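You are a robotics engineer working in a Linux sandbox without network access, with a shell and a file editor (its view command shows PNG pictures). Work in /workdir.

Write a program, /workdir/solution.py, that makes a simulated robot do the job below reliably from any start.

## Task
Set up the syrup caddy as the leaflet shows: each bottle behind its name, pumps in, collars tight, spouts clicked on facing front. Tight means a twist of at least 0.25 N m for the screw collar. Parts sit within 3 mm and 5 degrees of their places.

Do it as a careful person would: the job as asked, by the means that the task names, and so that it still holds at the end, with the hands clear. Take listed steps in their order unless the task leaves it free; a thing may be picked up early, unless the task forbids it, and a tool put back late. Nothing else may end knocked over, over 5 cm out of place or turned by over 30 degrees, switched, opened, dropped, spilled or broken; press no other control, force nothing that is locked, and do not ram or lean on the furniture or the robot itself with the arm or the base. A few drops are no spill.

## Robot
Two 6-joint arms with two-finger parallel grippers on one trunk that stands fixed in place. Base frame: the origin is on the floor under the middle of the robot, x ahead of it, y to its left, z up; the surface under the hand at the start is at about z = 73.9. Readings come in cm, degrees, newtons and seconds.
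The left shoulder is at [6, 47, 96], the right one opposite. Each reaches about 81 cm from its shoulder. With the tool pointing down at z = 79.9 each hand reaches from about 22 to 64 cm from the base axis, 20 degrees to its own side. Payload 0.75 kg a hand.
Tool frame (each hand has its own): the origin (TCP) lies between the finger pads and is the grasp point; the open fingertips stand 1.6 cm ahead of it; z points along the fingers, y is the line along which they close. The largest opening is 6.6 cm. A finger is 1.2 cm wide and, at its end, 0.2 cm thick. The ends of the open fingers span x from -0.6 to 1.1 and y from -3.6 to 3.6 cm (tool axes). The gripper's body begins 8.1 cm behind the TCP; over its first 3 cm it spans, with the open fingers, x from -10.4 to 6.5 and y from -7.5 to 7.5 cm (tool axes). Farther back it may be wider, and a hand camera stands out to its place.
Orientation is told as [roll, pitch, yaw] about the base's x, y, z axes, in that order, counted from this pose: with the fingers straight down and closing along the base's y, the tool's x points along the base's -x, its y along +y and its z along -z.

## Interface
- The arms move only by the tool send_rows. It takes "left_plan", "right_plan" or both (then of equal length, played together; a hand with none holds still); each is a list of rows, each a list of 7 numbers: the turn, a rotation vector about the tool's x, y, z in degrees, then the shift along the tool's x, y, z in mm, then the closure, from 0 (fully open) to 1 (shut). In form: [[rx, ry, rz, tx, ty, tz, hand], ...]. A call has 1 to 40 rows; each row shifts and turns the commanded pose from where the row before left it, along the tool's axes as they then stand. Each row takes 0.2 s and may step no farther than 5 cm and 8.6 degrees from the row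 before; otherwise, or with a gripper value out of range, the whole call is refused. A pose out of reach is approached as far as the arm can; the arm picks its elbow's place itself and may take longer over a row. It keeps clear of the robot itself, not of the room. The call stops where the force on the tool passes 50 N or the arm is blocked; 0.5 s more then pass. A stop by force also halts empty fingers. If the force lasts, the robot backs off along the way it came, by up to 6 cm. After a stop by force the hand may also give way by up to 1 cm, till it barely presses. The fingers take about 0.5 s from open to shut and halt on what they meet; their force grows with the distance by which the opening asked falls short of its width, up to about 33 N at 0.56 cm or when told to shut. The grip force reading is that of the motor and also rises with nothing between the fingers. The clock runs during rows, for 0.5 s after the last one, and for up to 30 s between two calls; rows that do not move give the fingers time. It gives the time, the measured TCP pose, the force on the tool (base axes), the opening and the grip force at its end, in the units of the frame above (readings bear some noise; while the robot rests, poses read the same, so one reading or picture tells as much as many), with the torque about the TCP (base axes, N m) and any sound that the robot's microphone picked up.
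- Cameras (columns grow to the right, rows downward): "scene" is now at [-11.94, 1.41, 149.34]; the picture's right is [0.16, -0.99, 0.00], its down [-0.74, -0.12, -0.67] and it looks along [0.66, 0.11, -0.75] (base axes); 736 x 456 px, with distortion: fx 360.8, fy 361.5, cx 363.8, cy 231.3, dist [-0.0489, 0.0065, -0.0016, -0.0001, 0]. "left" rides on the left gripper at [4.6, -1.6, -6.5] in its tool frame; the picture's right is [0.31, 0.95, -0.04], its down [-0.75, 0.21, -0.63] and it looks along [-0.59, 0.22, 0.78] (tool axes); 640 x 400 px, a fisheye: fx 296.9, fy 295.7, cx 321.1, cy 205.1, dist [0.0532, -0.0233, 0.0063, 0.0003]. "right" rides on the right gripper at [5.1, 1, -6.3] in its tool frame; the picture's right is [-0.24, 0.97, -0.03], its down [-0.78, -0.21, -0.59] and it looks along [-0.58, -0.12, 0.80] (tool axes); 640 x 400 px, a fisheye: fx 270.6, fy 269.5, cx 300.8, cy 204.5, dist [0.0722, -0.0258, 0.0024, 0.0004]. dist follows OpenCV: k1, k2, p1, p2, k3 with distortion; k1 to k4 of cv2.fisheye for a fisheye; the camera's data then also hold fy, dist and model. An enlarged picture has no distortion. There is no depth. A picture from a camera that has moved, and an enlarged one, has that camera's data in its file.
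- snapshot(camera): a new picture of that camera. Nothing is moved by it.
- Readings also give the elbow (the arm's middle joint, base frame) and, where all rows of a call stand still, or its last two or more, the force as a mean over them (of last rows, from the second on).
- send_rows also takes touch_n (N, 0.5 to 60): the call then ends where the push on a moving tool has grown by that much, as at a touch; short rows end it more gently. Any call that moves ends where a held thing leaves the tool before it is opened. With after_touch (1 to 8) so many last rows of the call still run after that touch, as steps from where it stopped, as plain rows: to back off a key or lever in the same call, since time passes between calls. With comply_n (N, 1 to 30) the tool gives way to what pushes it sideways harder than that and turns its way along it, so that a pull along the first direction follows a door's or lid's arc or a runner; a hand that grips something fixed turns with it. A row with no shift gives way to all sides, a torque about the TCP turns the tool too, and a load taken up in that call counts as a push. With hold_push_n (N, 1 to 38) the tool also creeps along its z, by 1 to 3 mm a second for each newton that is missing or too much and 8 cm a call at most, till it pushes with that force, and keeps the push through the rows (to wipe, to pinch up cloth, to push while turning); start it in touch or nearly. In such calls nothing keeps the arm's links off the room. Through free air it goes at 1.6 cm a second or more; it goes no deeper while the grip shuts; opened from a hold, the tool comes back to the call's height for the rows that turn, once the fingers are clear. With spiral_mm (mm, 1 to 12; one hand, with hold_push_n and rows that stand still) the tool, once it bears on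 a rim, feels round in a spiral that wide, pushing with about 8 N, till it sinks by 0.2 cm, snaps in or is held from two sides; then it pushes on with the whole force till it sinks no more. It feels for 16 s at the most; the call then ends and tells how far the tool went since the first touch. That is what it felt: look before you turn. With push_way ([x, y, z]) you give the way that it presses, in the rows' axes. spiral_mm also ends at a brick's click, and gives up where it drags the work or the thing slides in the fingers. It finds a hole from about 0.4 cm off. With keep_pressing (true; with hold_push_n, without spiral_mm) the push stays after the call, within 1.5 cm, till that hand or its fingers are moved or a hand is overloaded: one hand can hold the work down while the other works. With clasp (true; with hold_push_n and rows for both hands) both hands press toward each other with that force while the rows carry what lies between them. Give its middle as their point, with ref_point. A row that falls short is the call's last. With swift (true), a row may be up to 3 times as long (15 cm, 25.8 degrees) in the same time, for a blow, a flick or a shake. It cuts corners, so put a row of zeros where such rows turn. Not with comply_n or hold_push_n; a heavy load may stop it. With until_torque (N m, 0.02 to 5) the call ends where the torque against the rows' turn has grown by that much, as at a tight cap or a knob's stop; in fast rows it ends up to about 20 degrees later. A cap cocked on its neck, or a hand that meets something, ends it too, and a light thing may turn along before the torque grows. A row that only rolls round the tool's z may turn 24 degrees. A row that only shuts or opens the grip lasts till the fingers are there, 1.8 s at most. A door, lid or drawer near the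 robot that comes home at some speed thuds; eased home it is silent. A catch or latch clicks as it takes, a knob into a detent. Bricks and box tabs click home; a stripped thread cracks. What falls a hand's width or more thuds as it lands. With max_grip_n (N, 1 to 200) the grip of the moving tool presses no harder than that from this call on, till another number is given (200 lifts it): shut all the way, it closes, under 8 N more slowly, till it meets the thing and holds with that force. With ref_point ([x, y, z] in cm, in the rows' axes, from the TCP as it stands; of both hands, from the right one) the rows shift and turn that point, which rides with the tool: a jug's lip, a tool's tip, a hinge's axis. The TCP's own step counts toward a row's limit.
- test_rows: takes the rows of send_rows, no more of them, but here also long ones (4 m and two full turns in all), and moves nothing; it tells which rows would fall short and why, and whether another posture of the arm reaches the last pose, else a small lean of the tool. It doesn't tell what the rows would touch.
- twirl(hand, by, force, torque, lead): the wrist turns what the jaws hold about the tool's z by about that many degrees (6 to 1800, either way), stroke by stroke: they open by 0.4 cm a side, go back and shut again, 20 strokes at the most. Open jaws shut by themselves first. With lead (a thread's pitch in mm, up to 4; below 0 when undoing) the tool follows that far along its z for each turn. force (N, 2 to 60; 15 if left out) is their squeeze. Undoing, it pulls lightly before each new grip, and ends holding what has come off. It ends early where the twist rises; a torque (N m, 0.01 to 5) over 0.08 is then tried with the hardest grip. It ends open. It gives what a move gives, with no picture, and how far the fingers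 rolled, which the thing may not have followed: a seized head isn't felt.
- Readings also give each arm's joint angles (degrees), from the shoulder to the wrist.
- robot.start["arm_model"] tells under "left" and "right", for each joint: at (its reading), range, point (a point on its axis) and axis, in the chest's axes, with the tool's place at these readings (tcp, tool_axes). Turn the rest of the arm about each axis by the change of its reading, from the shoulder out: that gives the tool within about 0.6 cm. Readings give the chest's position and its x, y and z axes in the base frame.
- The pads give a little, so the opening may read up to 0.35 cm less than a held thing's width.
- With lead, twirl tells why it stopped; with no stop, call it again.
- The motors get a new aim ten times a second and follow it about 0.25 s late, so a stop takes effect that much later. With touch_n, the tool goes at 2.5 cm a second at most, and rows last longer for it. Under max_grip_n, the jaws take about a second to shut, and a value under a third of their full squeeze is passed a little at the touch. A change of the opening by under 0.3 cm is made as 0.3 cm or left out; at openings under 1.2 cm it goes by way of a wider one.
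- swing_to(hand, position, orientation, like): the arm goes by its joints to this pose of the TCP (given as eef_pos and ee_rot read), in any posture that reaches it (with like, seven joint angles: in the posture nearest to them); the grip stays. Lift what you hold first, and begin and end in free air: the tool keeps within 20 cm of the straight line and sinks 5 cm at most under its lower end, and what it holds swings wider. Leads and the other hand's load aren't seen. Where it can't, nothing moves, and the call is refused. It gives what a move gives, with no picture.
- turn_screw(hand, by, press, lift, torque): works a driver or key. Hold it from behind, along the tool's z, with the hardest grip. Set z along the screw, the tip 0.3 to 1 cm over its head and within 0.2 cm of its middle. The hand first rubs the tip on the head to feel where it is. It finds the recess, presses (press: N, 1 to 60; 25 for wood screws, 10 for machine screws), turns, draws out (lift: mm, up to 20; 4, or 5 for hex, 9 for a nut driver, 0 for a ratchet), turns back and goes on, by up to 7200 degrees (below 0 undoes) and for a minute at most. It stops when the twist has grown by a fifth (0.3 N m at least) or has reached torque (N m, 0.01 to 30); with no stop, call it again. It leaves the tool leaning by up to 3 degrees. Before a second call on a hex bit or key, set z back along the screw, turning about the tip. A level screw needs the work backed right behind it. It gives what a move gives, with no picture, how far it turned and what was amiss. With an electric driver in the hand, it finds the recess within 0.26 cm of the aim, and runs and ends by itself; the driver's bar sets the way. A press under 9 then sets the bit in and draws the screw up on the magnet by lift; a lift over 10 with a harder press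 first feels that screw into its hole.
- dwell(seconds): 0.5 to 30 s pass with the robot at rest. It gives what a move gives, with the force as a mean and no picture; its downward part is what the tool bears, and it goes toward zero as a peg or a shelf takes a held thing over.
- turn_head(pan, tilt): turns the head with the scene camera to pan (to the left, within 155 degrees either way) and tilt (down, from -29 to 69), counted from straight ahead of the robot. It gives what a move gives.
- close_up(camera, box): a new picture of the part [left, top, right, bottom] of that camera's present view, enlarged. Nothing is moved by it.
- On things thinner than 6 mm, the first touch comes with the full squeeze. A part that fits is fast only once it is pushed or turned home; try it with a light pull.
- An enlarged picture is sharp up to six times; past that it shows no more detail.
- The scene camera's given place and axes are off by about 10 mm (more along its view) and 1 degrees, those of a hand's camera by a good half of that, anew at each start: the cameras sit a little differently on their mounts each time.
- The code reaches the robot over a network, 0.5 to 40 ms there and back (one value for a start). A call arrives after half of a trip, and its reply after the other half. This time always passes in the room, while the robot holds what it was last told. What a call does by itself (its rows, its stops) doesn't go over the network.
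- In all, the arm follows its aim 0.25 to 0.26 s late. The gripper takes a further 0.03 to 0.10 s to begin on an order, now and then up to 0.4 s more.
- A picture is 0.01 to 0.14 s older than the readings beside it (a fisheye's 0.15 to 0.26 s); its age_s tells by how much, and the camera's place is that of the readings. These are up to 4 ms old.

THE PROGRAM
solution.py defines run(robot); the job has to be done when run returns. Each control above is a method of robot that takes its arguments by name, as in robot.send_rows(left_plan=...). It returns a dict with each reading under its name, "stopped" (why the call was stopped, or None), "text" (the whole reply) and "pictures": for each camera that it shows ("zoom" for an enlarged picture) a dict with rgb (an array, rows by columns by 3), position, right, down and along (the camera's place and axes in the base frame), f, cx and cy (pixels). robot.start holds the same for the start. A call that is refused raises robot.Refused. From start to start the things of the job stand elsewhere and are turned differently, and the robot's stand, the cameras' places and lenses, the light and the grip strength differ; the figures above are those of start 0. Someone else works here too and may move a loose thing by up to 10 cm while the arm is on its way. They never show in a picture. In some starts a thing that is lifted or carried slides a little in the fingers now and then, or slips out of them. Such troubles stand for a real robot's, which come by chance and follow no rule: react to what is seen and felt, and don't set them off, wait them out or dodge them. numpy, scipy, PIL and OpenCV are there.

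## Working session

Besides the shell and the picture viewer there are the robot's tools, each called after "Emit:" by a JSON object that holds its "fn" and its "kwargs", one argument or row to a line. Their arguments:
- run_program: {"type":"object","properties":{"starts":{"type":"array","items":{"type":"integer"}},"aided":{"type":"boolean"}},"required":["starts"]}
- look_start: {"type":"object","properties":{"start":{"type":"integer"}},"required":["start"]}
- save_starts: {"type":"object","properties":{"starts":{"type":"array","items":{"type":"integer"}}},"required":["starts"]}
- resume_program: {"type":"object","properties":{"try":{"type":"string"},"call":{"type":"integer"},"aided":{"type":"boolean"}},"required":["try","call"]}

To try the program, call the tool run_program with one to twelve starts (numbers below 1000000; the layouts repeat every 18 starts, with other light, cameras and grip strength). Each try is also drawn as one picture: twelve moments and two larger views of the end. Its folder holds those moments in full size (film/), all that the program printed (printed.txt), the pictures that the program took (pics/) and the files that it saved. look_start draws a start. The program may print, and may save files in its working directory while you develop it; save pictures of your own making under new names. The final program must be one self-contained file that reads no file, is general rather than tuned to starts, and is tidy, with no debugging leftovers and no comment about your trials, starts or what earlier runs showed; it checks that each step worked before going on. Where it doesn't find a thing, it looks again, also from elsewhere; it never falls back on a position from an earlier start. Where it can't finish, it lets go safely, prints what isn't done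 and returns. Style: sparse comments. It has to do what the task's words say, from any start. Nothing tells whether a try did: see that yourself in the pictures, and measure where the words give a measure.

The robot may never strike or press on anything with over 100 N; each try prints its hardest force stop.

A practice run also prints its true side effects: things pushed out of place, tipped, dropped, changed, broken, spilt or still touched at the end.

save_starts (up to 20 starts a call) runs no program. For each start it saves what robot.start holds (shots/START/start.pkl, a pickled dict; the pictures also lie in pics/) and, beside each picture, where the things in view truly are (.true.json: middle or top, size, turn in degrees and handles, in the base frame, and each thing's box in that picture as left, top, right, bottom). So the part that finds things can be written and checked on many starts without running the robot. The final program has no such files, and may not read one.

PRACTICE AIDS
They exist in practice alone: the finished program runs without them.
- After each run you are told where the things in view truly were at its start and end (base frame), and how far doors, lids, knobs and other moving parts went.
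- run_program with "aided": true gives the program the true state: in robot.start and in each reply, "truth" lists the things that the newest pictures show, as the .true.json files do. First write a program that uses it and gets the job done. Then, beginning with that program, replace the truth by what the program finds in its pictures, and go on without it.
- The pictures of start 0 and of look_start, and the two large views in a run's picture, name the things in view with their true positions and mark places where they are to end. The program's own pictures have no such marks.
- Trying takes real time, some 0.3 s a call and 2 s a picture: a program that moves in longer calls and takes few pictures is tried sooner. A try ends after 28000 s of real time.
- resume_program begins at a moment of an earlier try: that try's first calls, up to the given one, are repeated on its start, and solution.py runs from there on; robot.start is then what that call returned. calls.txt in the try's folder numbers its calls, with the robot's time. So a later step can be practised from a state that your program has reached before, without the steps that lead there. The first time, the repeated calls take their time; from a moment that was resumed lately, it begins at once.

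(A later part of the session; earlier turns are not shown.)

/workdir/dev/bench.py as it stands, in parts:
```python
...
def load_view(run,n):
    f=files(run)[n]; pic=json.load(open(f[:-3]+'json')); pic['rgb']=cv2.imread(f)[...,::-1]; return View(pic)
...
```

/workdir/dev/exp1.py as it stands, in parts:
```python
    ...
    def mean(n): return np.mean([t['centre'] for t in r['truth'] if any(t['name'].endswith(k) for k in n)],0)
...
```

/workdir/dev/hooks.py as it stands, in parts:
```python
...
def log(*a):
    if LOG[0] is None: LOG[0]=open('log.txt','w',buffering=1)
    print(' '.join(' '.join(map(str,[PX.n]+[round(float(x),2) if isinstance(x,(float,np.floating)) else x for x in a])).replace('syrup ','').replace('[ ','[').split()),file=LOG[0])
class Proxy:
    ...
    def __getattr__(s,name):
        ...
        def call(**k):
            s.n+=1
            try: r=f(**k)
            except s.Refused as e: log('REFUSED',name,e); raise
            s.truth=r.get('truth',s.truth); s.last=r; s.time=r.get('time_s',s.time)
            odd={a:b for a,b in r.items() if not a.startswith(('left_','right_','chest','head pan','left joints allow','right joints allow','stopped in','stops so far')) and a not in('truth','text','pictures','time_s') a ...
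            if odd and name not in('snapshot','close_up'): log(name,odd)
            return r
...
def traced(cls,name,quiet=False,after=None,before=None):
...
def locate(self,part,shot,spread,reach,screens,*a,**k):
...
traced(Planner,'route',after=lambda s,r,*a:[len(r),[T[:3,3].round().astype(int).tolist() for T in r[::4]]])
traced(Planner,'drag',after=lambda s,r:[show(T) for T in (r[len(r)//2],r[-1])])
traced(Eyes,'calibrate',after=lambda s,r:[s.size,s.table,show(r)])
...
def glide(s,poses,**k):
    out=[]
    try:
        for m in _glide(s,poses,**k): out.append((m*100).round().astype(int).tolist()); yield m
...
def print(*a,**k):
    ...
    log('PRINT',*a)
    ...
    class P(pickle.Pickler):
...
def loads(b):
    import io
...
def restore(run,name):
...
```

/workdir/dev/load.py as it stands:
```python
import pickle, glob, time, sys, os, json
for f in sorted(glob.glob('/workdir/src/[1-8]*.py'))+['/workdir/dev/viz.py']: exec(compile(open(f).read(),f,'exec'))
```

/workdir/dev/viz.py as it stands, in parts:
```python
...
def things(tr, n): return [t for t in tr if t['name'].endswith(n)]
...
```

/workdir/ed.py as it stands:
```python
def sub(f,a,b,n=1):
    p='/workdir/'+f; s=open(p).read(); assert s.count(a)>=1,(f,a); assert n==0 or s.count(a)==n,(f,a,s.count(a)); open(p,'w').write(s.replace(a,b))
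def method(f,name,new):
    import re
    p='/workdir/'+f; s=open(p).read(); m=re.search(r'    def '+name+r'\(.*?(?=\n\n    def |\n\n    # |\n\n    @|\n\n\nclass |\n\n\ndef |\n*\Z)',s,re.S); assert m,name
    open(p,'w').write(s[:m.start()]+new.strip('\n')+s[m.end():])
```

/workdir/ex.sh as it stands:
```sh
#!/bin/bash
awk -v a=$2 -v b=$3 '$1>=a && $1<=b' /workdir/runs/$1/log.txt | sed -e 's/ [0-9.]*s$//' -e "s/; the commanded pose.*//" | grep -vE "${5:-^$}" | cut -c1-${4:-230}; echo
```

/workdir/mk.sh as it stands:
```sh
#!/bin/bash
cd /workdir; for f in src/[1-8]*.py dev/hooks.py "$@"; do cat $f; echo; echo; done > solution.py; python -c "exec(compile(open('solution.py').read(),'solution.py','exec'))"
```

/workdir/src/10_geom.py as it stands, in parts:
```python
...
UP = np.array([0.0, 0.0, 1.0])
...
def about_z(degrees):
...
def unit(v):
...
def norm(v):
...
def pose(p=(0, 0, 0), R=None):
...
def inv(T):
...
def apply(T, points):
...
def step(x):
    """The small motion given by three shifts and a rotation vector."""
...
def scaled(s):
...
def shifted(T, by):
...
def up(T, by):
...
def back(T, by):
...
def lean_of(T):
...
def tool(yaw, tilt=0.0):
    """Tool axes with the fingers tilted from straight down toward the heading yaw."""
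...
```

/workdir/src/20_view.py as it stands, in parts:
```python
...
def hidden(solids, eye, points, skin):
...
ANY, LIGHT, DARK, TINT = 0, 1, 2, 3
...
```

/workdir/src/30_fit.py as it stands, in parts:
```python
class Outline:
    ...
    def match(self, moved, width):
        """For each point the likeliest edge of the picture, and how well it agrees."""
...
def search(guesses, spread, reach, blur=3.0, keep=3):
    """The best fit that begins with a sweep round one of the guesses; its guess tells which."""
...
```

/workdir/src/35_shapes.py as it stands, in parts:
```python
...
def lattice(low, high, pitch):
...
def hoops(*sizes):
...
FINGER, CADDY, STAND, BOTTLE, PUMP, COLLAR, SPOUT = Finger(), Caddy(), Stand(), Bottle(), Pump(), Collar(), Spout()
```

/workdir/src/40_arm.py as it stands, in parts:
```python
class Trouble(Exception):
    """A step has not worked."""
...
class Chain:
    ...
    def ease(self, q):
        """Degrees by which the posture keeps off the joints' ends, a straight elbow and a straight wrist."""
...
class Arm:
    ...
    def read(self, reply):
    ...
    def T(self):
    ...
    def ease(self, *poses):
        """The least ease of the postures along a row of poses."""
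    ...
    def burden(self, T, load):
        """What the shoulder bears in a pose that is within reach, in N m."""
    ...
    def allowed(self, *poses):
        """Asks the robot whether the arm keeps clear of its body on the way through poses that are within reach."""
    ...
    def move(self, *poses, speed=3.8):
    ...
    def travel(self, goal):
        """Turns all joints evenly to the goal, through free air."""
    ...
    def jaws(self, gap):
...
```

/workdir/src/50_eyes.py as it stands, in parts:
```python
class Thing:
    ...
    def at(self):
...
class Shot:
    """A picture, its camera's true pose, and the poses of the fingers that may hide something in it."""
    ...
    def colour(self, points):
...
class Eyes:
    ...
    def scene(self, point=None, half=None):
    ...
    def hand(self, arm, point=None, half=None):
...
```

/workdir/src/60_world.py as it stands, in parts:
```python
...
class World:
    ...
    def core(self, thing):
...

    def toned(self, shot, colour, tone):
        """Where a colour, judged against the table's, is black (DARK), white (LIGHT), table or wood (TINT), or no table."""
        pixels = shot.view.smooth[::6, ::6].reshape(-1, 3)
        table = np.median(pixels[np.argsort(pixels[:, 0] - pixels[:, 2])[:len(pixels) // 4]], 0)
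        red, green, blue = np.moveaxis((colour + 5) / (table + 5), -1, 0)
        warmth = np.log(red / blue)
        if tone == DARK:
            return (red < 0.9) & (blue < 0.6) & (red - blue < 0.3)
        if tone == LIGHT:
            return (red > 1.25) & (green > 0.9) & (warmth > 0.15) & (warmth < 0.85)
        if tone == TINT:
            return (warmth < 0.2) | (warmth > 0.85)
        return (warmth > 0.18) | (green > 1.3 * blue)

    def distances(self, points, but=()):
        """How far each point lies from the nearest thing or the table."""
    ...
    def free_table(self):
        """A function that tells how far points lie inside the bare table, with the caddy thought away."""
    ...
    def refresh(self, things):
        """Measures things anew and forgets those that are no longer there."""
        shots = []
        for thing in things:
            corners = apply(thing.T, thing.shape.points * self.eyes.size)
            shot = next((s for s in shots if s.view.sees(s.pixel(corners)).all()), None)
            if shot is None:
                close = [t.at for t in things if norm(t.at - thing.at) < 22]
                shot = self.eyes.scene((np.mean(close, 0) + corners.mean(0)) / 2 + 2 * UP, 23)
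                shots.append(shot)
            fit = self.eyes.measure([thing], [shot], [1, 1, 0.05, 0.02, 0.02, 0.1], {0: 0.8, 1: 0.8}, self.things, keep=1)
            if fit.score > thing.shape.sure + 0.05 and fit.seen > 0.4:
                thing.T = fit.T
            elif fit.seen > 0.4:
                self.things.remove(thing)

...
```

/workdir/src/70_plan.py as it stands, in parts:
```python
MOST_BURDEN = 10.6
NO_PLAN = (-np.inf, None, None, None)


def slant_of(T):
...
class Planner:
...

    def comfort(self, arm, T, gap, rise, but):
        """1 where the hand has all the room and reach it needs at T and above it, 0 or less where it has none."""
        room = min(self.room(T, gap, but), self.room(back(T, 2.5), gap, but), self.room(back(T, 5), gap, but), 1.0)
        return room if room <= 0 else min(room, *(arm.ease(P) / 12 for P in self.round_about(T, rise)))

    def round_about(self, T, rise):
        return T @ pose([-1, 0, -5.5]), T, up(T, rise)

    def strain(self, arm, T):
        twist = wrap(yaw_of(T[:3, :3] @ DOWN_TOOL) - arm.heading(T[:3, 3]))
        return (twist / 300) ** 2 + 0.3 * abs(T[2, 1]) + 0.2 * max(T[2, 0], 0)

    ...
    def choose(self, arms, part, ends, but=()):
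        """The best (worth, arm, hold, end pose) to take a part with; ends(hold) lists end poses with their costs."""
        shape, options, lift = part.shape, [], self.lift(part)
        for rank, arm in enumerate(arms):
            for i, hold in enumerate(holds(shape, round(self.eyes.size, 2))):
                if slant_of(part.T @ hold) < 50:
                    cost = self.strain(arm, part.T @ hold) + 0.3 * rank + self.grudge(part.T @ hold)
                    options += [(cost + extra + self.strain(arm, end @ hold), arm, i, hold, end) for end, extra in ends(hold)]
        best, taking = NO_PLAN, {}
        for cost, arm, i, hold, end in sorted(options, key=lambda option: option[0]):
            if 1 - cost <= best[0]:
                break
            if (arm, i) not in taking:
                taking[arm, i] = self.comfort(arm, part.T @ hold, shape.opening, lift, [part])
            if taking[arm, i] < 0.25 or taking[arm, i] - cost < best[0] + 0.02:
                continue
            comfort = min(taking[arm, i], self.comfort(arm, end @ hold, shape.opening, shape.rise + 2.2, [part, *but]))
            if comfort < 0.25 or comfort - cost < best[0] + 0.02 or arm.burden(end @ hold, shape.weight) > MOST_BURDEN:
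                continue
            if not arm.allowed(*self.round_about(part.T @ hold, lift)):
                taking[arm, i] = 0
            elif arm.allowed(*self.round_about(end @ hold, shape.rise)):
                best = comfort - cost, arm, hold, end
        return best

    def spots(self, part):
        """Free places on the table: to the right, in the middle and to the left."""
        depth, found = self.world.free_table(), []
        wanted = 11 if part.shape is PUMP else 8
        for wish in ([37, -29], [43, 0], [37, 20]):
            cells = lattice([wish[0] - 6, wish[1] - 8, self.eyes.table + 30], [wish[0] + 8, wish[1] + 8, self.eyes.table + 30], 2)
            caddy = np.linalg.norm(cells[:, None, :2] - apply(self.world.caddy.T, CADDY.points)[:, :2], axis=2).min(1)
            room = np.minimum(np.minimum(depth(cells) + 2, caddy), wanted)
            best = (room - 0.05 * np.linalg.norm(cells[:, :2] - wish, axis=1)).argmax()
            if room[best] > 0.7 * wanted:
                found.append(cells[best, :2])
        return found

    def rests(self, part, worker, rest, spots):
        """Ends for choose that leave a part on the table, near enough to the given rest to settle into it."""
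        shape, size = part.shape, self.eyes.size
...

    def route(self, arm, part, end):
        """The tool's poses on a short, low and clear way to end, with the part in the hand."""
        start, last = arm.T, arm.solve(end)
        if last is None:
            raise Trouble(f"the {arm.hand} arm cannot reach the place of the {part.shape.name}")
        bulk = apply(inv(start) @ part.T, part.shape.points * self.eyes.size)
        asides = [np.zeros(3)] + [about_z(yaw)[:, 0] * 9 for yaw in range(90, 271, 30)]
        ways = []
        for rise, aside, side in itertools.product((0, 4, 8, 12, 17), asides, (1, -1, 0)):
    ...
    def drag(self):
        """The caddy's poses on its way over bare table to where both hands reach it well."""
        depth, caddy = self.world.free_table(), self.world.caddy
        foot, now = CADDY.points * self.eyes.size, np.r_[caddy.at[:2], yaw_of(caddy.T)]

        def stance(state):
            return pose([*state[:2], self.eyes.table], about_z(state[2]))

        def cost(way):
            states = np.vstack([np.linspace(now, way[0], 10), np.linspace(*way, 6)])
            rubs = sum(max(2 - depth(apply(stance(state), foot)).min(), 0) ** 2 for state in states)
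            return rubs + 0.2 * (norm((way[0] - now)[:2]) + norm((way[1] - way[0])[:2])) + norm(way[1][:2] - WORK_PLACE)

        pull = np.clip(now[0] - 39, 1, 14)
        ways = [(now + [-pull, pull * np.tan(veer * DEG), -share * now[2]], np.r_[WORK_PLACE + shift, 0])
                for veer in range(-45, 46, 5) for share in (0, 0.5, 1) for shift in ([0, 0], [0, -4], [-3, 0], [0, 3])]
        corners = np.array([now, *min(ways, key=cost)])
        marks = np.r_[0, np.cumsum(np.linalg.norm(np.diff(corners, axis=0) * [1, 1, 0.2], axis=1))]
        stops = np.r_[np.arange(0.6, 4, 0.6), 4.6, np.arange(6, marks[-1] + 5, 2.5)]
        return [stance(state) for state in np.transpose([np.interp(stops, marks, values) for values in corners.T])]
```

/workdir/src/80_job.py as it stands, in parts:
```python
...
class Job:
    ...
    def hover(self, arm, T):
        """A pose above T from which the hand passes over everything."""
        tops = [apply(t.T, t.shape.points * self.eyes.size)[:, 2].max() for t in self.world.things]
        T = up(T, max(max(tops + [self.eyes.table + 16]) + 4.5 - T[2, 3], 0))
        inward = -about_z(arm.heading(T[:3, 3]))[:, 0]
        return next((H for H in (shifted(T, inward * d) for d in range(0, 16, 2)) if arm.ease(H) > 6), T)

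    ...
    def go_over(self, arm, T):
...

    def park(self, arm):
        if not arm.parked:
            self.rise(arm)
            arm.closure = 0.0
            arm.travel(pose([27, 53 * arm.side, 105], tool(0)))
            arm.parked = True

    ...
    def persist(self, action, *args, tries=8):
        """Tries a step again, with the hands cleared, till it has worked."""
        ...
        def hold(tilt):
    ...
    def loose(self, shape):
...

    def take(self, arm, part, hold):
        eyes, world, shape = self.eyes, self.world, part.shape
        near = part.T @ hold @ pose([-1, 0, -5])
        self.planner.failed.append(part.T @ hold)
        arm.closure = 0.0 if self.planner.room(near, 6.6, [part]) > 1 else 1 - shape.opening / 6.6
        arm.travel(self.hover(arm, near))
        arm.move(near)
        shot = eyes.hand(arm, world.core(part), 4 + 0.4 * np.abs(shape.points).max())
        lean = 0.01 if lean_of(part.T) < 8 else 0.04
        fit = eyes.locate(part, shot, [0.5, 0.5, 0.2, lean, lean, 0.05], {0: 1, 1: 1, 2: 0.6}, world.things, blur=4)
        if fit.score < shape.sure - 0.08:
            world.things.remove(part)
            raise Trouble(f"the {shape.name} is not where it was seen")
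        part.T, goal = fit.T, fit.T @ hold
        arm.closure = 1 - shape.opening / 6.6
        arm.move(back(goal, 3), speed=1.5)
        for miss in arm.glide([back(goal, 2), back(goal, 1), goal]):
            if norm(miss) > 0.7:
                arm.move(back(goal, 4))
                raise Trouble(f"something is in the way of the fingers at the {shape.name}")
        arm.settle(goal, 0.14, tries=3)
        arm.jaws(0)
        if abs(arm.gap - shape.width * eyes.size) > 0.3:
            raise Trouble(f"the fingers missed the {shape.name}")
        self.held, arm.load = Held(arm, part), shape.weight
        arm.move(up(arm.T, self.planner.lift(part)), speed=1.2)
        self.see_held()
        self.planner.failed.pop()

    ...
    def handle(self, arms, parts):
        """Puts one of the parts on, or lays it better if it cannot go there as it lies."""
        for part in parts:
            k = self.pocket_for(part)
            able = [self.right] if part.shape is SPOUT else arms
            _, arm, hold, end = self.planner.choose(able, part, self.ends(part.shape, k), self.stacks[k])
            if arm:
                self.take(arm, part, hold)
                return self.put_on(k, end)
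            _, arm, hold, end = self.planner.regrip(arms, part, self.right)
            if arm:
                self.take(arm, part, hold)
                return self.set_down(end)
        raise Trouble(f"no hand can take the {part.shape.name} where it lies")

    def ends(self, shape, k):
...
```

```bash
cd /workdir && ./ex.sh 027_start110 150 420 150 'refresh|settle|glide|jaws|colour|caddy_shift|TAKE|route|CHECK|see_held|scan|lower|confirm|see ' | head -34; ./ex.sh 027_start110 765 880 170 'refresh|settle|glide|jaws|colour|caddy_shift|TAKE|route|CHECK' | head -20;  grep -E "spout" runs/027_start115/log.txt | grep -E "see (take|see_held|seated|face)" | sed -e 's/ x \[[^]]*\] \[[^]]*\]//' | cut -c1-150
```

```text
155 PUT_ON 2
172 ADD_PART bottle 2 t 257.0
178 choose -inf
180 test_rows {'every row is in reach': ''}
181 test_rows {'every row is in reach': ''}
181 choose -0.68 left slant 0.0 pick 0.23 place 0.0 [37. 20. 73.15] yaw 60.0 lean 0.0
192 SET_DOWN
212 choose -inf
214 test_rows {'every row is in reach': ''}
215 test_rows {'every row is in reach': ''}
215 choose -1.21 left slant 12.0 pick 11.93 place 12.0 [31. 28. 73.15] yaw 60.0 lean 0.0
227 SET_DOWN
247 choose -inf
249 test_rows {'every row is in reach': ''}
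250 test_rows {'every row is in reach': ''}
250 choose -0.68 left slant 12.0 pick 11.95 place 12.0 [37. 20. 73.15] yaw 60.0 lean 0.0
261 SET_DOWN
281 choose -inf
283 test_rows {'every row is in reach': ''}
284 test_rows {'every row is in reach': ''}
284 choose -1.21 left slant 12.0 pick 11.92 place 12.0 [31. 28. 73.15] yaw 60.0 lean 0.0
295 SET_DOWN
315 choose -inf
317 test_rows {'every row is in reach': ''}
318 test_rows {'every row is in reach': ''}
318 choose -0.68 left slant 12.0 pick 11.95 place 12.0 [37. 20. 73.15] yaw 60.0 lean 0.0
329 SET_DOWN
341 PRINT add_part: no bottle has come onto its seat
344 ADD_PART bottle 2 t 749.7
349 choose -inf
351 test_rows {'every row is in reach': ''}
352 test_rows {'every row is in reach': ''}
352 choose -1.21 left slant 12.0 pick 11.89 place 12.0 [31. 28. 73.15] yaw 60.0 lean 0.0
364 SET_DOWN
767 test_rows {'every row is in reach': ''}
768 test_rows {'every row is in reach': ''}
769 test_rows {'every row is in reach': ''}
770 test_rows {'every row is in reach': ''}
770 choose 0.74 right slant 25.0 pick 25.18 place 25.0 [31.2 -7.75 85.93] yaw 58.6 lean 0.0
774 see take collar 1 [774] sc 0.03 seen 1.00 x [1.13 -0.96 0.28] [-0. 0.1 0. ] [53.7 -37.66 74.5 ] yaw -0.0 lean 0.1 | true [54.4 -42.4 73.9] yaw -61 tilt 0
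774 PRINT add_part: the collar is not where it was seen
777 ADD_PART collar 2 t 1582.8
781 confirm collar True [59.11 -38.65 74.2 ] yaw -0.0 lean 0.6 | true [59.1 -38.9 73.9] yaw -170 tilt 0 781
781 scan collar 1 of 1 rests 1 pic 780
782 test_rows {'every row is in reach': ''}
783 test_rows {'every row is in reach': ''}
784 test_rows {'every row is in reach': ''}
785 test_rows {'every row is in reach': ''}
786 test_rows {'every row is in reach': ''}
787 test_rows {'every row is in reach': ''}
787 choose 0.72 right slant 25.0 pick 24.94 place 25.0 [31.2 -7.75 85.93] yaw 18.6 lean 0.0
791 see take collar 1 [791] sc 0.77 seen 0.84 x [0.15 -0.28 -0.4 ] [-0.1 0.2 0. ] [54.59 -42.43 73.85] yaw -0.0 lean 0.3 | true [54.4 -42.4 73.9] yaw -61 tilt 0
798 see see_held collar 1 [798] sc 0.67 seen 0.93 x [-0.05 -0.08 0.08] [0.1 -0.2 -0.2] [54.67 -42.46 76.75] yaw 0.1 lean 0.1 | true [54.5 -42.5 76.8] yaw -61 tilt 0
798 PUT_ON 1
689 see take spout 1 [689] sc 0.72 seen 0.87 [48.36 -30.91 74.36] yaw -93.5 lean 1.7 | true [47.88 -30.7 74.4 ] yaw -93 tilt 0
696 see see_held spout 1 [696] sc 0.62 seen 0.82 [48.46 -31.1 77.3 ] yaw -94.7 lean 1.7 | true [47.9 -30.7 77.3] yaw -94 tilt 0
698 see see_held spout 1 [698] sc 0.73 seen 0.83 [30.65 -0.13 91.66] yaw -179.5 lean 0.7 | true [30. 0.23 91.5 ] yaw -179 tilt 1
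712 see seated spout 1 [712] sc 0.66 seen 0.95 [30.62 -0.27 88.6 ] yaw -179.7 lean 0.0 | true [30. 0.03 88.6 ] yaw -179 tilt 0 0.2s
722 see take spout 1 [722] sc 0.68 seen 1.00 [49.18 -26.8 74.4 ] yaw -0.3 lean 1.0 | true [48.7 -26.5 74.4] yaw 0 tilt 0
729 see see_held spout 1 [729] sc 0.71 seen 0.83 [49.2 -26.77 77.23] yaw -1.0 lean 0.4 | true [48.7 -26.4 77.3] yaw 0 tilt 0
731 see see_held spout 1 [731] sc 0.72 seen 0.83 [30.58 -8.16 91.66] yaw -179.6 lean 0.2 | true [30. -7.87 91.6 ] yaw -179 tilt 1
748 see seated spout 1 [748] sc 0.71 seen 1.00 [30.55 -8.24 88.67] yaw -175.5 lean 0.1 | true [29.99 -7.87 88.6 ] yaw -175 tilt 0 0.3s
760 see take spout 1 [760] sc 0.70 seen 0.87 [49.47 -38.05 74.34] yaw -165.5 lean 1.9 | true [49.05 -37.81 74.4 ] yaw -165 tilt 0
767 see see_held spout 1 [767] sc 0.73 seen 0.86 [49.42 -38.17 77.27] yaw -165.3 lean 1.6 | true [48.95 -37.81 77.3 ] yaw -165 tilt 0
769 see see_held spout 1 [769] sc 0.70 seen 0.89 [30.54 -15.93 91.64] yaw 179.9 lean 0.7 | true [30. -15.6 91.5] yaw -180 tilt 2
784 see seated spout 1 [784] sc 0.67 seen 0.96 [30.63 -15.88 88.63] yaw -179.8 lean 0.0 | true [30. -15.6 88.6] yaw -180 tilt 0 0.3s
787 see face_front spout 1 [787] sc 0.67 seen 1.00 [30.62 -15.88 88.64] yaw -180.0 lean 0.0 | true [30. -15.6 88.6] yaw -180 tilt 0
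790 see face_front spout 1 [790] sc 0.68 seen 1.00 [30.59 -8.16 88.68] yaw -175.2 lean 0.0 | true [29.99 -7.87 88.6 ] yaw -175 tilt 0
803 see face_front spout 1 [803] sc 0.68 seen 1.00 [30.64 -8.13 88.67] yaw -177.0 lean 0.0 | true [30. -7.82 88.6 ] yaw -177 tilt 0
806 see face_front spout 1 [806] sc 0.61 seen 1.00 [30.6 -0.3 88.63] yaw -179.6 lean 0.0 | true [30. 0.03 88.6 ] yaw -179 tilt 0
```

```bash
cd /workdir && ./ex.sh 027_start115 731 748 150 'see '; ./ex.sh 027_start110 360 600 150 | grep -E "choose [0-9-][^i]|PUT_ON|SET_DOWN" | head -12; ls runs/027_start110/pics/*scene.png; python - <<'E'
import cv2,glob,numpy as np
f=sorted(glob.glob('/workdir/runs/027_start110/pics/*scene.png'))
a=cv2.imread(f[3])[100:380,130:630]; b=cv2.imread(f[-1])[100:380,130:630]
cv2.imwrite('/workdir/pics/a.png',cv2.resize(np.hstack([a,b]),None,fx=1.3,fy=1.3))
E
```

```text
733 settle [0.02 0.01 -0.06]
738 glide [[-8 -6 10] [8 -1 -4] [-2 4 -3] [-2 -6 4] [7 10 31]]
738 lower True [0.09 0.12 0.11] [1.3 2.1 6.1]
739 press 12 [1.2 0. 9.4] [0.16 0.02 -0.05] [30.83 -8.18 91.75]
740 press 19 [2.3 2. 13.4] [0.13 0.04 0.02] [30.85 -8.19 91.73]
741 press 26 [1.4 2.5 21.5] [-0.04 -0.02 0.02] [30.87 -8.23 91.69]
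742 press 32 [1.1 1.5 24.4] [0. 0.01 -0.02] [30.85 -8.28 91.61]
743 press 38 [1.6 2.8 27.4] [0. 0.01 0. ] [30.82 -8.31 91.39]
744 send_rows {'heard': 'snap'}
744 press 44 [2.1 4.7 30.2] [0.09 0. 0. ] [30.78 -8.32 91.25]
746 jaws 4.8 4.79
748 CHECKPOINT spout3
748 ADD_PART spout 3 t 1299.3

364 SET_DOWN
387 choose -0.68 left slant 12.0 pick 11.94 place 12.0 [37. 20. 73.15] yaw 60.0 lean 0.0
399 SET_DOWN
422 choose 0.11 left slant 12.0 pick 11.94 place 12.0 [31. 14. 73.15] yaw 60.0 lean 0.0
435 SET_DOWN
461 choose 0.58 right slant 35.0 pick 34.87 place 35.0 [30.9 -15.89 74.16] yaw 88.6 lean 0.0
472 PUT_ON 0
497 choose 1.0 left slant 25.0 pick 25.05 place 25.0 [31.09 -7.65 74.16] yaw -1.4 lean 0.0
508 PUT_ON 1
532 choose 1.0 right slant 25.0 pick 25.43 place 25.0 [31.26 0.7 86.59] yaw 38.6 lean 0.0
545 PUT_ON 2
571 choose 1.0 right slant 25.0 pick 25.53 place 25.0 [31.14 -7.63 86.59] yaw 38.6 lean 0.0
runs/027_start110/pics/000_scene.png
runs/027_start110/pics/008_scene.png
runs/027_start110/pics/047_scene.png
runs/027_start110/pics/211_scene.png
runs/027_start110/pics/248_scene.png
runs/027_start110/pics/286_scene.png
runs/027_start110/pics/322_scene.png
runs/027_start110/pics/358_scene.png
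runs/027_start110/pics/394_scene.png
runs/027_start110/pics/430_scene.png
runs/027_start110/pics/466_scene.png
runs/027_start110/pics/934_scene.png
runs/027_start110/pics/937_scene.png
runs/027_start110/pics/940_scene.png
runs/027_start110/pics/943_scene.png
runs/027_start110/pics/946_scene.png
runs/027_start110/pics/949_scene.png
runs/027_start110/pics/952_scene.png
runs/027_start110/pics/955_scene.png
runs/027_start110/pics/956_scene.png
```

View /workdir/pics/a.png

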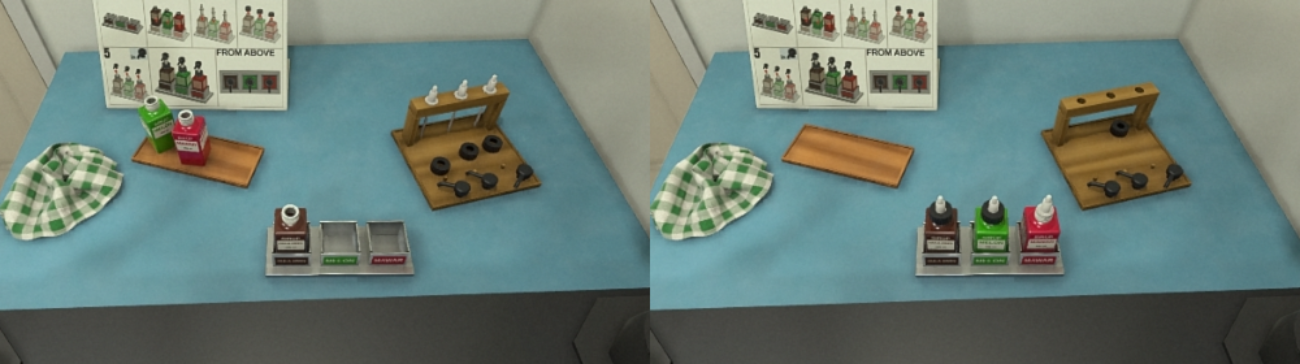

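```bash
cd /workdir && python - <<'E'
import glob,re,collections
import numpy as np
D=collections.defaultdict(list)
for d in sorted(glob.glob('runs/02[037]_start*')):
    L=open(d+'/log.txt').read().split('\n'); y=None; z=[]
    for l in L:
        if 'see_held spout' in l: y=float(re.findall(r'yaw (\S+)',l)[1]); z=[]
        if ' press ' in l: z.append(float(re.findall(r'(\S+) ?\]',l)[-1]))
        if 'seated spout' in l and y is not None and 'sc 0.[0-3]' not in l:
            D[len(z)].append((int((float(re.findall(r'yaw (\S+)',l)[1])-y+180)%360-180),round(z[0]-z[-1],1) if z else 0)); y=None
for n in sorted(D): print(n,len(D[n]),collections.Counter(D[n]).most_common())
E
cat > t4.py <<'E'
exec(open('/workdir/dev/bench.py').read())
job=loads(open('runs/027_start110/ck_bottle2.pkl','rb').read())[0]
v=load_view('027_start110',179); sh=Shot(v,v.T@step(job.eyes.scene_error),[]); job.eyes.scene=lambda *a:sh
m=job.world.toned(sh,v.smooth,ANY); px=v.smooth[::6,::6].reshape(-1,3); print(np.median(px[np.argsort(px[:,0]-px[:,2])[:len(px)//4]],0), sh.colour(np.array([[44,0,73.],[30,20,73],[35,-30,73]])))
E
python t4.py
```

```text
[ 92.58 133.7  139.03] [[103.07 151.67 156.95]
 [109.9  156.18 161.04]
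 [ 97.95 145.22 149.71]]Traceback (most recent call last):
  File "<stdin>", line 8, in <module>
IndexError: list index out of range
```

```bash
cd /workdir && python - <<'E'
import glob,re,collections
import numpy as np
D=collections.defaultdict(list)
for d in sorted(glob.glob('runs/02[037]_start*')):
    L=open(d+'/log.txt').read().split('\n'); y=None; z=[]
    for l in L:
        if 'see_held spout' in l and 'true' in l: y=float(re.findall(r'yaw (\S+)',l)[1]); z=[]
        if ' press ' in l: z.append(float(re.findall(r'(\S+) ?\]',l)[-1]))
        if 'seated spout' in l and y is not None and 'true' in l:
            D[len(z)].append((int((float(re.findall(r'yaw (\S+)',l)[1])-y+180)%360-180),round(z[0]-z[-1],1) if z else 0)); y=None
for n in sorted(D): print(n,len(D[n]),collections.Counter(D[n]).most_common())
E
cat >> t4.py <<'E'
part=sorted(job.loose(BOTTLE),key=lambda t:t.at[0])[0]; P=job.planner; print(part.at,P.spots(part)); d=job.world.free_table(); print(d(lattice([37,0,0],[51,0,0],2)))
arm=job.left
for sl in (12,25,35):
    T=pose([45,0,73.15+11.3+1],tool(-50,sl)); print(sl,P.comfort(arm,T,4.5,6.6,[part]),arm.burden(T,.3))
E
python t4.py
```

```text
[ 92.58 133.7  139.03] [[103.07 151.67 156.95]
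 [109.9  156.18 161.04]
 [ 97.95 145.22 149.71]]
[54.09 20.05 73.96] [array([ 33., -29.]), array([47., -4.]), array([37., 20.])]
[ 2.5   0.5  -1.    1.1   3.1   5.1   7.1   6.99]
12 1.0 11.122512446506638
25 1.0 10.554117591285515
35 1.0 10.194759767016933Traceback (most recent call last):
  File "<stdin>", line 8, in <module>
IndexError: list index out of range
```

```bash
cd /workdir && python - <<'E'
import glob,re,collections
import numpy as np
D=collections.defaultdict(list)
for d in sorted(glob.glob('runs/02[037]_start*')):
    L=open(d+'/log.txt').read().split('\n'); y=None; z=[]
    for l in L:
        if 'see_held spout' in l and 'true' in l: y=float(re.findall(r'yaw (\S+)',l)[1]); z=[]
        if re.match(r'\d+ press ',l): z.append(float(re.findall(r'([\d.]+) ?\]',l)[-1]))
        if 'seated spout' in l and y is not None and 'true' in l:
            D[len(z)].append((int((float(re.findall(r'yaw (\S+)',l)[1])-y+180)%360-180),round(z[0]-z[-1],1) if z else 0)); y=None
for n in sorted(D): print(n,len(D[n]),collections.Counter(D[n]).most_common())
E
cat > t.py <<'E'
from ed import *
F='src/60_world.py'
method(F,'free_table','''
    def free_table(self, without):
        """A function that tells how far points lie inside the bare table, with some things thought away."""
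        shot, table = self.eyes.scene(), self.eyes.table
        cells = lattice([20, -50, table], [70, 50, table], 0.5)
        bare = ~self.toned(shot, shot.colour(cells), ANY)
        for thing in without:
            local = inv(thing.T @ scaled(self.eyes.size))
            bare |= hidden(thing.shape.solids, apply(local, shot.T[:3, 3]), apply(local, cells), 0.8)
        bare = cv2.medianBlur(bare.reshape(101, 201).astype(np.uint8), 3)
        depth = 0.5 * (cv2.distanceTransform(bare, cv2.DIST_L2, 5) - cv2.distanceTransform(1 - bare, cv2.DIST_L2, 5))
        return lambda points: depth[tuple(np.rint(np.clip((points[:, :2] - [20, -50]) * 2, 0, [100, 200])).astype(int).T)]
''')
sub(F,'''    def toned(self''','''    def bulk(self, thing):
        return apply(thing.T, thing.shape.points * self.eyes.size)

    def toned(self''')
sub(F,"corners = apply(thing.T, thing.shape.points * self.eyes.size)","corners = self.bulk(thing)")
sub('src/80_job.py',"apply(t.T, t.shape.points * self.eyes.size)[:, 2].max()","self.world.bulk(t)[:, 2].max()")
F='src/70_plan.py'
sub(F,"depth, caddy = self.world.free_table(), self.world.caddy","caddy = self.world.caddy\n        depth = self.world.free_table([caddy])")
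method(F,'spots','''
    def spots(self, part):
        """Free places on the table, from its right to its left."""
        world, found = self.world, []
        depth = world.free_table([t for t in world.things if t is part or norm((t.at - world.caddy.at)[:2]) < 10])
        taken = np.vstack([world.bulk(t)[:, :2] for t in world.things if t is not part])
        wanted = 11 if part.shape is PUMP else 6.5 if lean_of(part.T) < 20 else 8
        for x, y, span in ((37, -29, 8), (43, -4, 4), (41, 3, 4), (37, 20, 8)):
            cells = lattice([x - span, y - span], [x + span, y + span], 1)
            room = np.minimum(np.minimum(depth(cells) + 2, np.linalg.norm(cells[:, None] - taken, axis=2).min(1)), wanted)
            best = (room - 0.1 * np.linalg.norm(cells - [x, y], axis=1)).argmax()
            if room[best] > 0.75 * wanted:
                found.append(cells[best])
        return found
''')
method(F,'comfort','''
    def comfort(self, arm, T, gap, rise, but):
        """1 where the hand has all the room and reach it needs round about T, 0 or less where it has none."""
        near, _, lifted = poses = self.round_about(T, rise)
        room = 1.0
        for P in (T, back(T, 2.5), near, up(near, 4), up(T, 2), lifted):
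            room = min(room, self.room(P, gap, but))
            if room <= 0:
                return room
        return min(room, *(arm.ease(P) / 12 for P in poses))
''')
sub(F,'''                taking[arm, i] = self.comfort(arm, part.T @ hold, shape.opening, lift, [part])
''','''                taking[arm, i] = self.comfort(arm, part.T @ hold, shape.opening, lift, [part])
                if taking[arm, i] > 0.6:
                    taking[arm, i] -= np.clip(arm.burden(part.T @ hold, shape.weight) - MOST_BURDEN, 0, 1.5) / 5
''')
sub(F,'''    def route(self''','''    def rake(self, arms, part):
        """For a part that is hemmed in: an arm, the pose of its shut fingers on the part, and the shift into the open."""
        world, bulk = self.world, self.world.bulk(part)
        top = np.r_[world.core(part)[:2], bulk[:, 2].max()]
        over = top + hoops((3, 3), (6, 6), (6, 9))

        def openness(shift):
            way = np.vstack([bulk + t * shift + 0.5 * UP for t in np.linspace(0.2, 1, 8)])
            return (np.minimum(world.distances(over + shift, [part]), 3).mean() + 3 * min(world.distances(way, [part]).min(), 0.2)
                    - 0.03 * norm(shift) - 0.03 * abs(top[0] + shift[0] - 42))

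        shifts = sorted((about_z(yaw)[:, 0] * d for yaw in range(0, 360, 20) for d in (4, 7)), key=openness, reverse=True)
        axes = [tool(yaw, tilt) @ about_z(roll) for yaw in range(0, 360, 15) for tilt in (10, 25, 35, 41, 47) for roll in range(0, 360, 45)]
        for shift in shifts[:6]:
            poses = [pose(top + 0.5 * unit(shift) - R @ FINGERTIP, R) for R in axes]
            rooms = [min(self.room(T, 0, [part]), self.room(shifted(T, shift), 0, [part]), 1) for T in poses]
            for room, T in sorted(zip(rooms, poses), key=lambda pair: slant_of(pair[1]) / 200 - pair[0]):
                for arm in arms if room > 0.2 else []:
                    way = back(T, 6), T, shifted(T, shift)
                    if arm.ease(*way) > 5 and arm.allowed(*way):
                        return arm, T, shift
        raise Trouble(f"no hand can get at the {part.shape.name} where it lies")

    def route(self''')
sub(F,"MOST_BURDEN = 10.6\n","MOST_BURDEN = 10.6\nFINGERTIP = np.array([0.37, 0, 1.6])\n")
F='src/80_job.py'
sub(F,'''        raise Trouble(f"no hand can take the {part.shape.name} where it lies")
''','''        return self.rake_out(parts[0])

    def rake_out(self, part):
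        arm, T, shift = self.planner.rake(self.arms[::-1], part)
        arm.closure = 0.0
        arm.travel(self.hover(arm, back(T, 8)))
        arm.move(back(T, 8))
        before = part.at.copy()
        self.see_near(arm, part)
        T = shifted(T, part.at - before)
        arm.jaws(0)
        arm.move(back(T, 2), speed=1.5)
        self.world.things.remove(part)
        way = [back(T, 1), T] + [shifted(T, t * shift - 0.25 * UP) for t in np.linspace(0, 1, 6)]
        if any(norm(miss) > 1 for miss in arm.glide(way, most=0.3)):
            arm.move(back(arm.T, 6))
            raise Trouble(f"something is in the way of the fingers at the {part.shape.name}")
        arm.move(back(arm.T, 4), speed=1.5)
''')
sub(F,'''        shot = eyes.hand(arm, world.core(part), 4 + 0.4 * np.abs(shape.points).max())
        lean = 0.01 if lean_of(part.T) < 8 else 0.04
        fit = eyes.locate(part, shot, [0.5, 0.5, 0.2, lean, lean, 0.05], {0: 1, 1: 1, 2: 0.6}, world.things, blur=4)
        if fit.score < shape.sure - 0.08:
            world.things.remove(part)
            raise Trouble(f"the {shape.name} is not where it was seen")
        part.T, goal = fit.T, fit.T @ hold
''','''        self.see_near(arm, part)
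        goal = part.T @ hold
''')
sub(F,'''    def take(self, arm, part, hold):
        eyes, world, shape = self.eyes, self.world, part.shape
''','''    def see_near(self, arm, part):
        eyes, world, shape = self.eyes, self.world, part.shape
        shot = eyes.hand(arm, world.core(part), 4 + 0.4 * np.abs(shape.points).max())
        lean = 0.01 if lean_of(part.T) < 8 else 0.04
        fit = eyes.locate(part, shot, [0.5, 0.5, 0.2, lean, lean, 0.05], {0: 1, 1: 1, 2: 0.6}, world.things, blur=4)
        if fit.score < shape.sure - 0.08:
            world.things.remove(part)
            raise Trouble(f"the {shape.name} is not where it was seen")
        part.T = fit.T

    def take(self, arm, part, hold):
        eyes, shape = self.eyes, part.shape
''')
sub('dev/hooks.py',"'stopped in','stops so far'","'stopped in','stops so far','every row'")
sub('dev/hooks.py',"traced(Planner,'drag'","traced(Planner,'rake',after=lambda s,r,*a:[r[0].hand,r[1][:3,3],r[1][:3,2],r[1][:3,1],r[2],s.room(r[1],0,[a[1]])])\ntraced(Planner,'drag'")
E
python t.py; grep CHECKP runs/027_start110/log.txt | tail -2; cat > dev/main6.py <<'E'
def main(robot):
    job=restore('027','collar3'); job.persist(job.add_part,COLLAR,3,tries=2)
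E
./mk.sh dev/main6.py
```

```text
0 9 [((0, 0), 6), ((1, 0), 1), ((2, 0), 1), ((-52, 0), 1)]
1 6 [((0, 0.0), 5), ((1, 0.0), 1)]
2 11 [((0, 0.1), 6), ((0, 0.0), 1), ((1, 0.1), 1), ((-1, 0.1), 1), ((-3, 0.1), 1), ((2, 0.0), 1)]
3 12 [((0, 0.1), 6), ((1, 0.1), 4), ((-1, 0.1), 1), ((-2, 0.1), 1)]
4 22 [((0, 0.1), 7), ((0, 0.2), 4), ((-1, 0.1), 4), ((1, 0.1), 3), ((-3, 0.1), 2), ((-2, 0.1), 1), ((-1, 0.2), 1)]
5 11 [((0, 0.1), 7), ((0, 0.2), 1), ((0, 0.3), 1), ((1, 0.2), 1), ((1, 0.1), 1)]
6 2 [((-179, 0.1), 1), ((4, 0.5), 1)]
871 CHECKPOINT collar3
898 CHECKPOINT end
```

Emit:
{"fn": "resume_program", "kwargs": {
  "try": "027_start110",
  "call": 871,
  "aided": true
}}

```text
start 110: the program ran to its end; ended at 1799 s after 19 calls; force stops 0; side effects: none; picture: runs/028_start110/film.png
truly, at the start (base frame, cm): syrup caddy middle [48.8, -7.4, 75.7], turned -106.0 degrees; palm sugar syrup bottle middle [51.9, 12.8, 80.0], turned 100.0 degrees; syrup pump middle [57.4, -28.0, 81.5], turned 144.0 degrees; melon syrup bottle middle [58.5, 27.3, 80.0], turned -56.0 degrees; syrup pump middle [58.7, -34.2, 81.5], turned -100.0 degrees; rose syrup bottle middle [54.1, 20.0, 80.0], turned 170.0 degrees; syrup pump middle [60.1, -40.4, 81.5], turned -2.0 degrees; screw collar middle [48.8, -30.1, 74.8], turned 121.0 degrees; pump spout middle [42.9, -31.0, 75.2], turned 161.0 degrees; screw collar middle [52.5, -36.9, 74.8], turned -170.0 degrees; pump spout middle [44.9, -37.0, 75.2], turned 147.0 degrees; screw collar middle [54.4, -42.4, 74.8], turned -61.0 degrees; pump spout middle [44.7, -44.9, 75.2], turned -129.0 degrees; pump stand middle [51.9, -35.7, 79.0], turned -78.0 degrees; bottle board middle [54.9, 19.7, 73.6], turned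 -108.0 degrees
truly, at the end (base frame, cm): syrup caddy middle [30.9, -7.7, 75.7], turned -92.0 degrees; palm sugar syrup bottle middle [31.2, 0.5, 80.2], turned 86.0 degrees; syrup pump middle [31.2, 0.6, 83.0], turned 178.0 degrees; melon syrup bottle middle [30.9, -7.7, 80.2], turned -94.0 degrees; syrup pump middle [30.9, -7.7, 83.0], turned -62.0 degrees; rose syrup bottle middle [30.8, -15.9, 80.2], turned 179.0 degrees; syrup pump middle [30.7, -16.0, 83.0], turned 57.0 degrees; screw collar middle [31.2, 0.5, 86.0], turned -158.0 degrees; pump spout middle [42.9, -31.0, 75.2], turned 161.0 degrees; screw collar middle [59.1, -38.9, 74.8], turned -170.0 degrees; pump spout middle [44.9, -37.0, 75.2], turned 147.0 degrees; screw collar middle [30.9, -7.7, 86.0], turned -18.0 degrees; pump spout middle [44.7, -44.9, 75.2], turned -129.0 degrees; napkin middle [48.5, 45.5, 75.0], its own corners [[48.7, 43.7, 73.1], [52.8, 36.3, 74.1], [50.4, 34.7, 73.1], [37.9, 54.0, 73.1]], 31% lying open; pump stand middle [51.9, -35.7, 79.0], turned -78.0 degrees
```

```bash
cd /workdir && ./ex.sh 028_start110 870 1000 200 'refresh|settle|colour|caddy_shift|TAKE|route|CHECK|scan' | head -40
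```

```text
871 ADD_PART collar 3 t 0
876 choose -inf
877 choose -inf
877 choose -inf
877 choose -inf
877 choose -inf
878 rake right [57.74 -39.32 77.28] [0.71 0.19 -0.68] [0.28 0.81 0.52] [-6.58 -2.39 0. ] 0.61
880 PRINT add_part: the right arm cannot reach [52. -41. 83.]
882 ADD_PART collar 3 t 1782.3
884 choose -inf
885 choose -inf
885 choose -inf
885 choose -inf
885 choose -inf
886 rake right [57.74 -39.32 77.28] [0.71 0.19 -0.68] [0.28 0.81 0.52] [-6.58 -2.39 0. ] 0.61
888 PRINT add_part: the right arm cannot reach [52. -41. 83.]
890 Traceback (most recent call last): File "solution.py", line 1489, in persist return action(*args) File "solution.py", line 2104, in g try: r=f(self,*a,**k) ~^^^^^^^^^^^^^ File "solution.py", line 
890 END real 42.29 cpu 13.74
```

```bash
cd /workdir && cat > t.py <<'E'
from ed import *
import re
F='src/80_job.py'
s=open(F).read(); m=re.search(r'    def hover\(.*?\n\n',s,re.S); hv=m.group(0); s=s.replace(hv,'').replace('self.hover(','self.planner.hover('); open(F,'w').write(s)
sub(F,'''        arm.travel(self.planner.hover(arm, back(T, 8)))
        arm.move(back(T, 8))
''','''        self.come_to(arm, back(T, 7))
''')
sub(F,'''        arm.travel(self.planner.hover(arm, near))
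        arm.move(near)
''','''        self.come_to(arm, near)
''')
sub(F,'''        arm.travel(self.planner.hover(arm, caddy.T @ hold(tilt)))
        arm.move(up(caddy.T @ hold(tilt), 6))
''','''        self.come_to(arm, up(caddy.T @ hold(tilt), 6))
''')
sub(F,'''    def park(self''','''    def come_to(self, arm, T):
        self.go_over(arm, T)
        arm.move(T)

    def park(self''')
F='src/70_plan.py'
sub(F,"    def comfort(self",hv+"    def comfort(self")
sub(F,'''        return min(room, *(arm.ease(P) / 12 for P in poses))
''','''        ease = arm.ease(*poses) / 12
        return min(room, ease) if ease > 0 and arm.ease(self.hover(arm, near), near) > 2 else 0
''')
sub(F,'''way = back(T, 6), T, shifted(T, shift)''','''way = self.hover(arm, back(T, 7)), back(T, 7), T, shifted(T, shift), back(shifted(T, shift), 4)''')
sub(F,"slant_of(pair[1]) / 200 - pair[0]","slant_of(pair[1]) / 200 + self.strain(arms[0], pair[1]) / 3 - pair[0]")
E
python t.py; ./mk.sh dev/main6.py
```

```text
(no output)
```

Emit:
{"fn": "resume_program", "kwargs": {
  "try": "027_start110",
  "call": 871,
  "aided": true
}}

```text
start 110: the program ran to its end; ended at 1949 s after 117 calls; force stops 0; side effects: none; picture: runs/029_start110/film.png
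truly, at the start (base frame, cm): syrup caddy middle [48.8, -7.4, 75.7], turned -106.0 degrees; palm sugar syrup bottle middle [51.9, 12.8, 80.0], turned 100.0 degrees; syrup pump middle [57.4, -28.0, 81.5], turned 144.0 degrees; melon syrup bottle middle [58.5, 27.3, 80.0], turned -56.0 degrees; syrup pump middle [58.7, -34.2, 81.5], turned -100.0 degrees; rose syrup bottle middle [54.1, 20.0, 80.0], turned 170.0 degrees; syrup pump middle [60.1, -40.4, 81.5], turned -2.0 degrees; screw collar middle [48.8, -30.1, 74.8], turned 121.0 degrees; pump spout middle [42.9, -31.0, 75.2], turned 161.0 degrees; screw collar middle [52.5, -36.9, 74.8], turned -170.0 degrees; pump spout middle [44.9, -37.0, 75.2], turned 147.0 degrees; screw collar middle [54.4, -42.4, 74.8], turned -61.0 degrees; pump spout middle [44.7, -44.9, 75.2], turned -129.0 degrees; pump stand middle [51.9, -35.7, 79.0], turned -78.0 degrees; bottle board middle [54.9, 19.7, 73.6], turned -108.0 degrees
truly, at the end (base frame, cm): syrup caddy middle [30.9, -7.7, 75.7], turned -92.0 degrees; palm sugar syrup bottle middle [31.2, 0.5, 80.2], turned 86.0 degrees; syrup pump middle [31.2, 0.6, 83.0], turned 178.0 degrees; melon syrup bottle middle [30.9, -7.7, 80.2], turned -94.0 degrees; syrup pump middle [30.9, -7.7, 83.0], turned -62.0 degrees; rose syrup bottle middle [30.8, -15.9, 80.2], turned 178.0 degrees; syrup pump middle [30.9, -15.9, 83.0], turned 59.0 degrees; screw collar middle [31.2, 0.5, 86.0], turned -158.0 degrees; pump spout middle [42.9, -31.0, 75.2], turned 161.0 degrees; screw collar middle [30.8, -15.9, 86.7], turned -91.0 degrees; pump spout middle [44.9, -37.0, 75.2], turned 147.0 degrees; screw collar middle [30.9, -7.7, 86.0], turned -18.0 degrees; pump spout middle [44.7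, -44.9, 75.2], turned -129.0 degrees; pump stand middle [51.9, -35.7, 79.0], turned -78.0 degrees; napkin middle [48.5, 45.5, 75.0], its own corners [[48.7, 43.7, 73.1], [52.8, 36.3, 74.1], [50.4, 34.7, 73.1], [37.9, 54.0, 73.1]], 31% lying open
```

```bash
cd /workdir && ./ex.sh 029_start110 870 1000 200 'refresh|settle|colour|caddy_shift|TAKE|route|CHECK|scan|-inf' | head -30
```

```text
871 ADD_PART collar 3 t 0
878 rake right [57.74 -38.3 77.28] [0.71 -0.19 -0.68] [-0.28 0.81 -0.52] [-6.58 -2.39 0. ] 0.48
882 see see_near collar 1 [882] sc 0.76 seen 0.83 x [0.04 -0.1 -0.31] [-0.1 0.5 0. ] [59.14 -38.74 73.89] yaw 0.0 lean 0.1 | true [59.1 -38.9 73.9] yaw -170 tilt 0
883 jaws 0 0.0
892 glide [[16 -14 4] [18 21 24] [13 16 40] [-13 -18 -18] [-15 18 -17] [9 -10 3] [-5 -7 -1] [0 -13 3]]
895 jaws 1.6 1.59
903 confirm collar True [59.12 -38.69 74.23] yaw -0.0 lean 0.4 | true [59.1 -38.9 73.9] yaw -170 tilt 0 903
905 rake right [57.75 -38.36 77.3 ] [0.71 -0.19 -0.68] [-0.28 0.81 -0.52] [-6.58 -2.39 0. ] 0.48
909 see see_near collar 1 [909] sc 0.78 seen 0.83 x [0.15 -0.22 -0.23] [-0.1 0.2 0. ] [59.26 -38.91 73.99] yaw -0.0 lean 0.2 | true [59.1 -38.9 73.9] yaw -170 tilt 0
910 jaws 0 0.0
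919 glide [[13 -8 5] [7 -5 10] [15 30 33] [-17 -19 -21] [3 12 -4] [0 -7 2] [16 8 0] [-2 -4 -14]]
922 jaws 1.6 1.59
930 confirm collar True [59.11 -38.66 74.22] yaw -0.0 lean 0.6 | true [59.1 -38.9 73.9] yaw -170 tilt 0 930
932 rake right [57.74 -38.33 77.3 ] [0.71 -0.19 -0.68] [-0.28 0.81 -0.52] [-6.58 -2.39 0. ] 0.47
936 see see_near collar 1 [936] sc 0.78 seen 0.83 x [0.13 -0.08 -0.28] [-0.1 0.4 0. ] [59.24 -38.75 73.94] yaw 0.0 lean 0.1 | true [59.1 -38.9 73.9] yaw -170 tilt 0
937 jaws 0 0.0
946 glide [[10 -2 16] [13 -12 15] [23 7 39] [5 3 16] [-1 5 20] [-1 2 17] [19 2 21] [17 11 16]]
949 jaws 1.6 1.59
957 confirm collar True [51.92 -40.95 74.26] yaw -0.0 lean 0.2 | true [51.9 -41.2 73.9] yaw -170 tilt 0 957
961 choose 0.85 right slant 25.0 pick 25.19 place 25.0 [31.04 -15.9 85.93] yaw 78.6 lean 0.0
965 see see_near collar 1 [965] sc 0.77 seen 0.83 x [0.2 -0.14 -0.37] [0.1 0.4 0. ] [52.12 -41.09 73.89] yaw 0.0 lean 0.2 | true [51.9 -41.2 73.9] yaw -170 tilt 0
969 glide [[7 1 4] [15 -4 5] [-14 7 -13]]
971 jaws 0 3.55
973 see see_held collar 1 [973] sc 0.71 seen 0.92 x [-0.02 0.1 0.13] [0.1 -0.5 -0.2] [52.25 -41.07 76.76] yaw 0.2 lean 0.4 | true [52. -41.1 76.9] yaw -170 tilt 0
973 PUT_ON 0
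975 see see_held collar 1 [975] sc 0.76 seen 0.92 x [0.01 -0. -0.01] [-0. 0.1 0. ] [31.01 -15.79 91.96] yaw 78.8 lean 0.4 | true [30.8 -15.7 91.8] yaw -91 tilt 0
975 see put_on pump 2 [975] sc 0.36 seen 0.50 x [-0.09 -0.14 0. ] [0. 0. 0.5] [30.95 -16.04 86.59] yaw 179.1 lean 0.0 | true [30.7 -16. 86.39] yaw 57 tilt 0
984 glide [[-4 -6 3] [8 8 3] [-13 6 9] [12 3 1] [-11 -7 -2] [5 5 -2] [6 1 4] [2 17 17]]
984 lower True [0.04 0.18 -0.03] [-1.9 -1.9 4.7]
986 jaws 5.5 5.51
```

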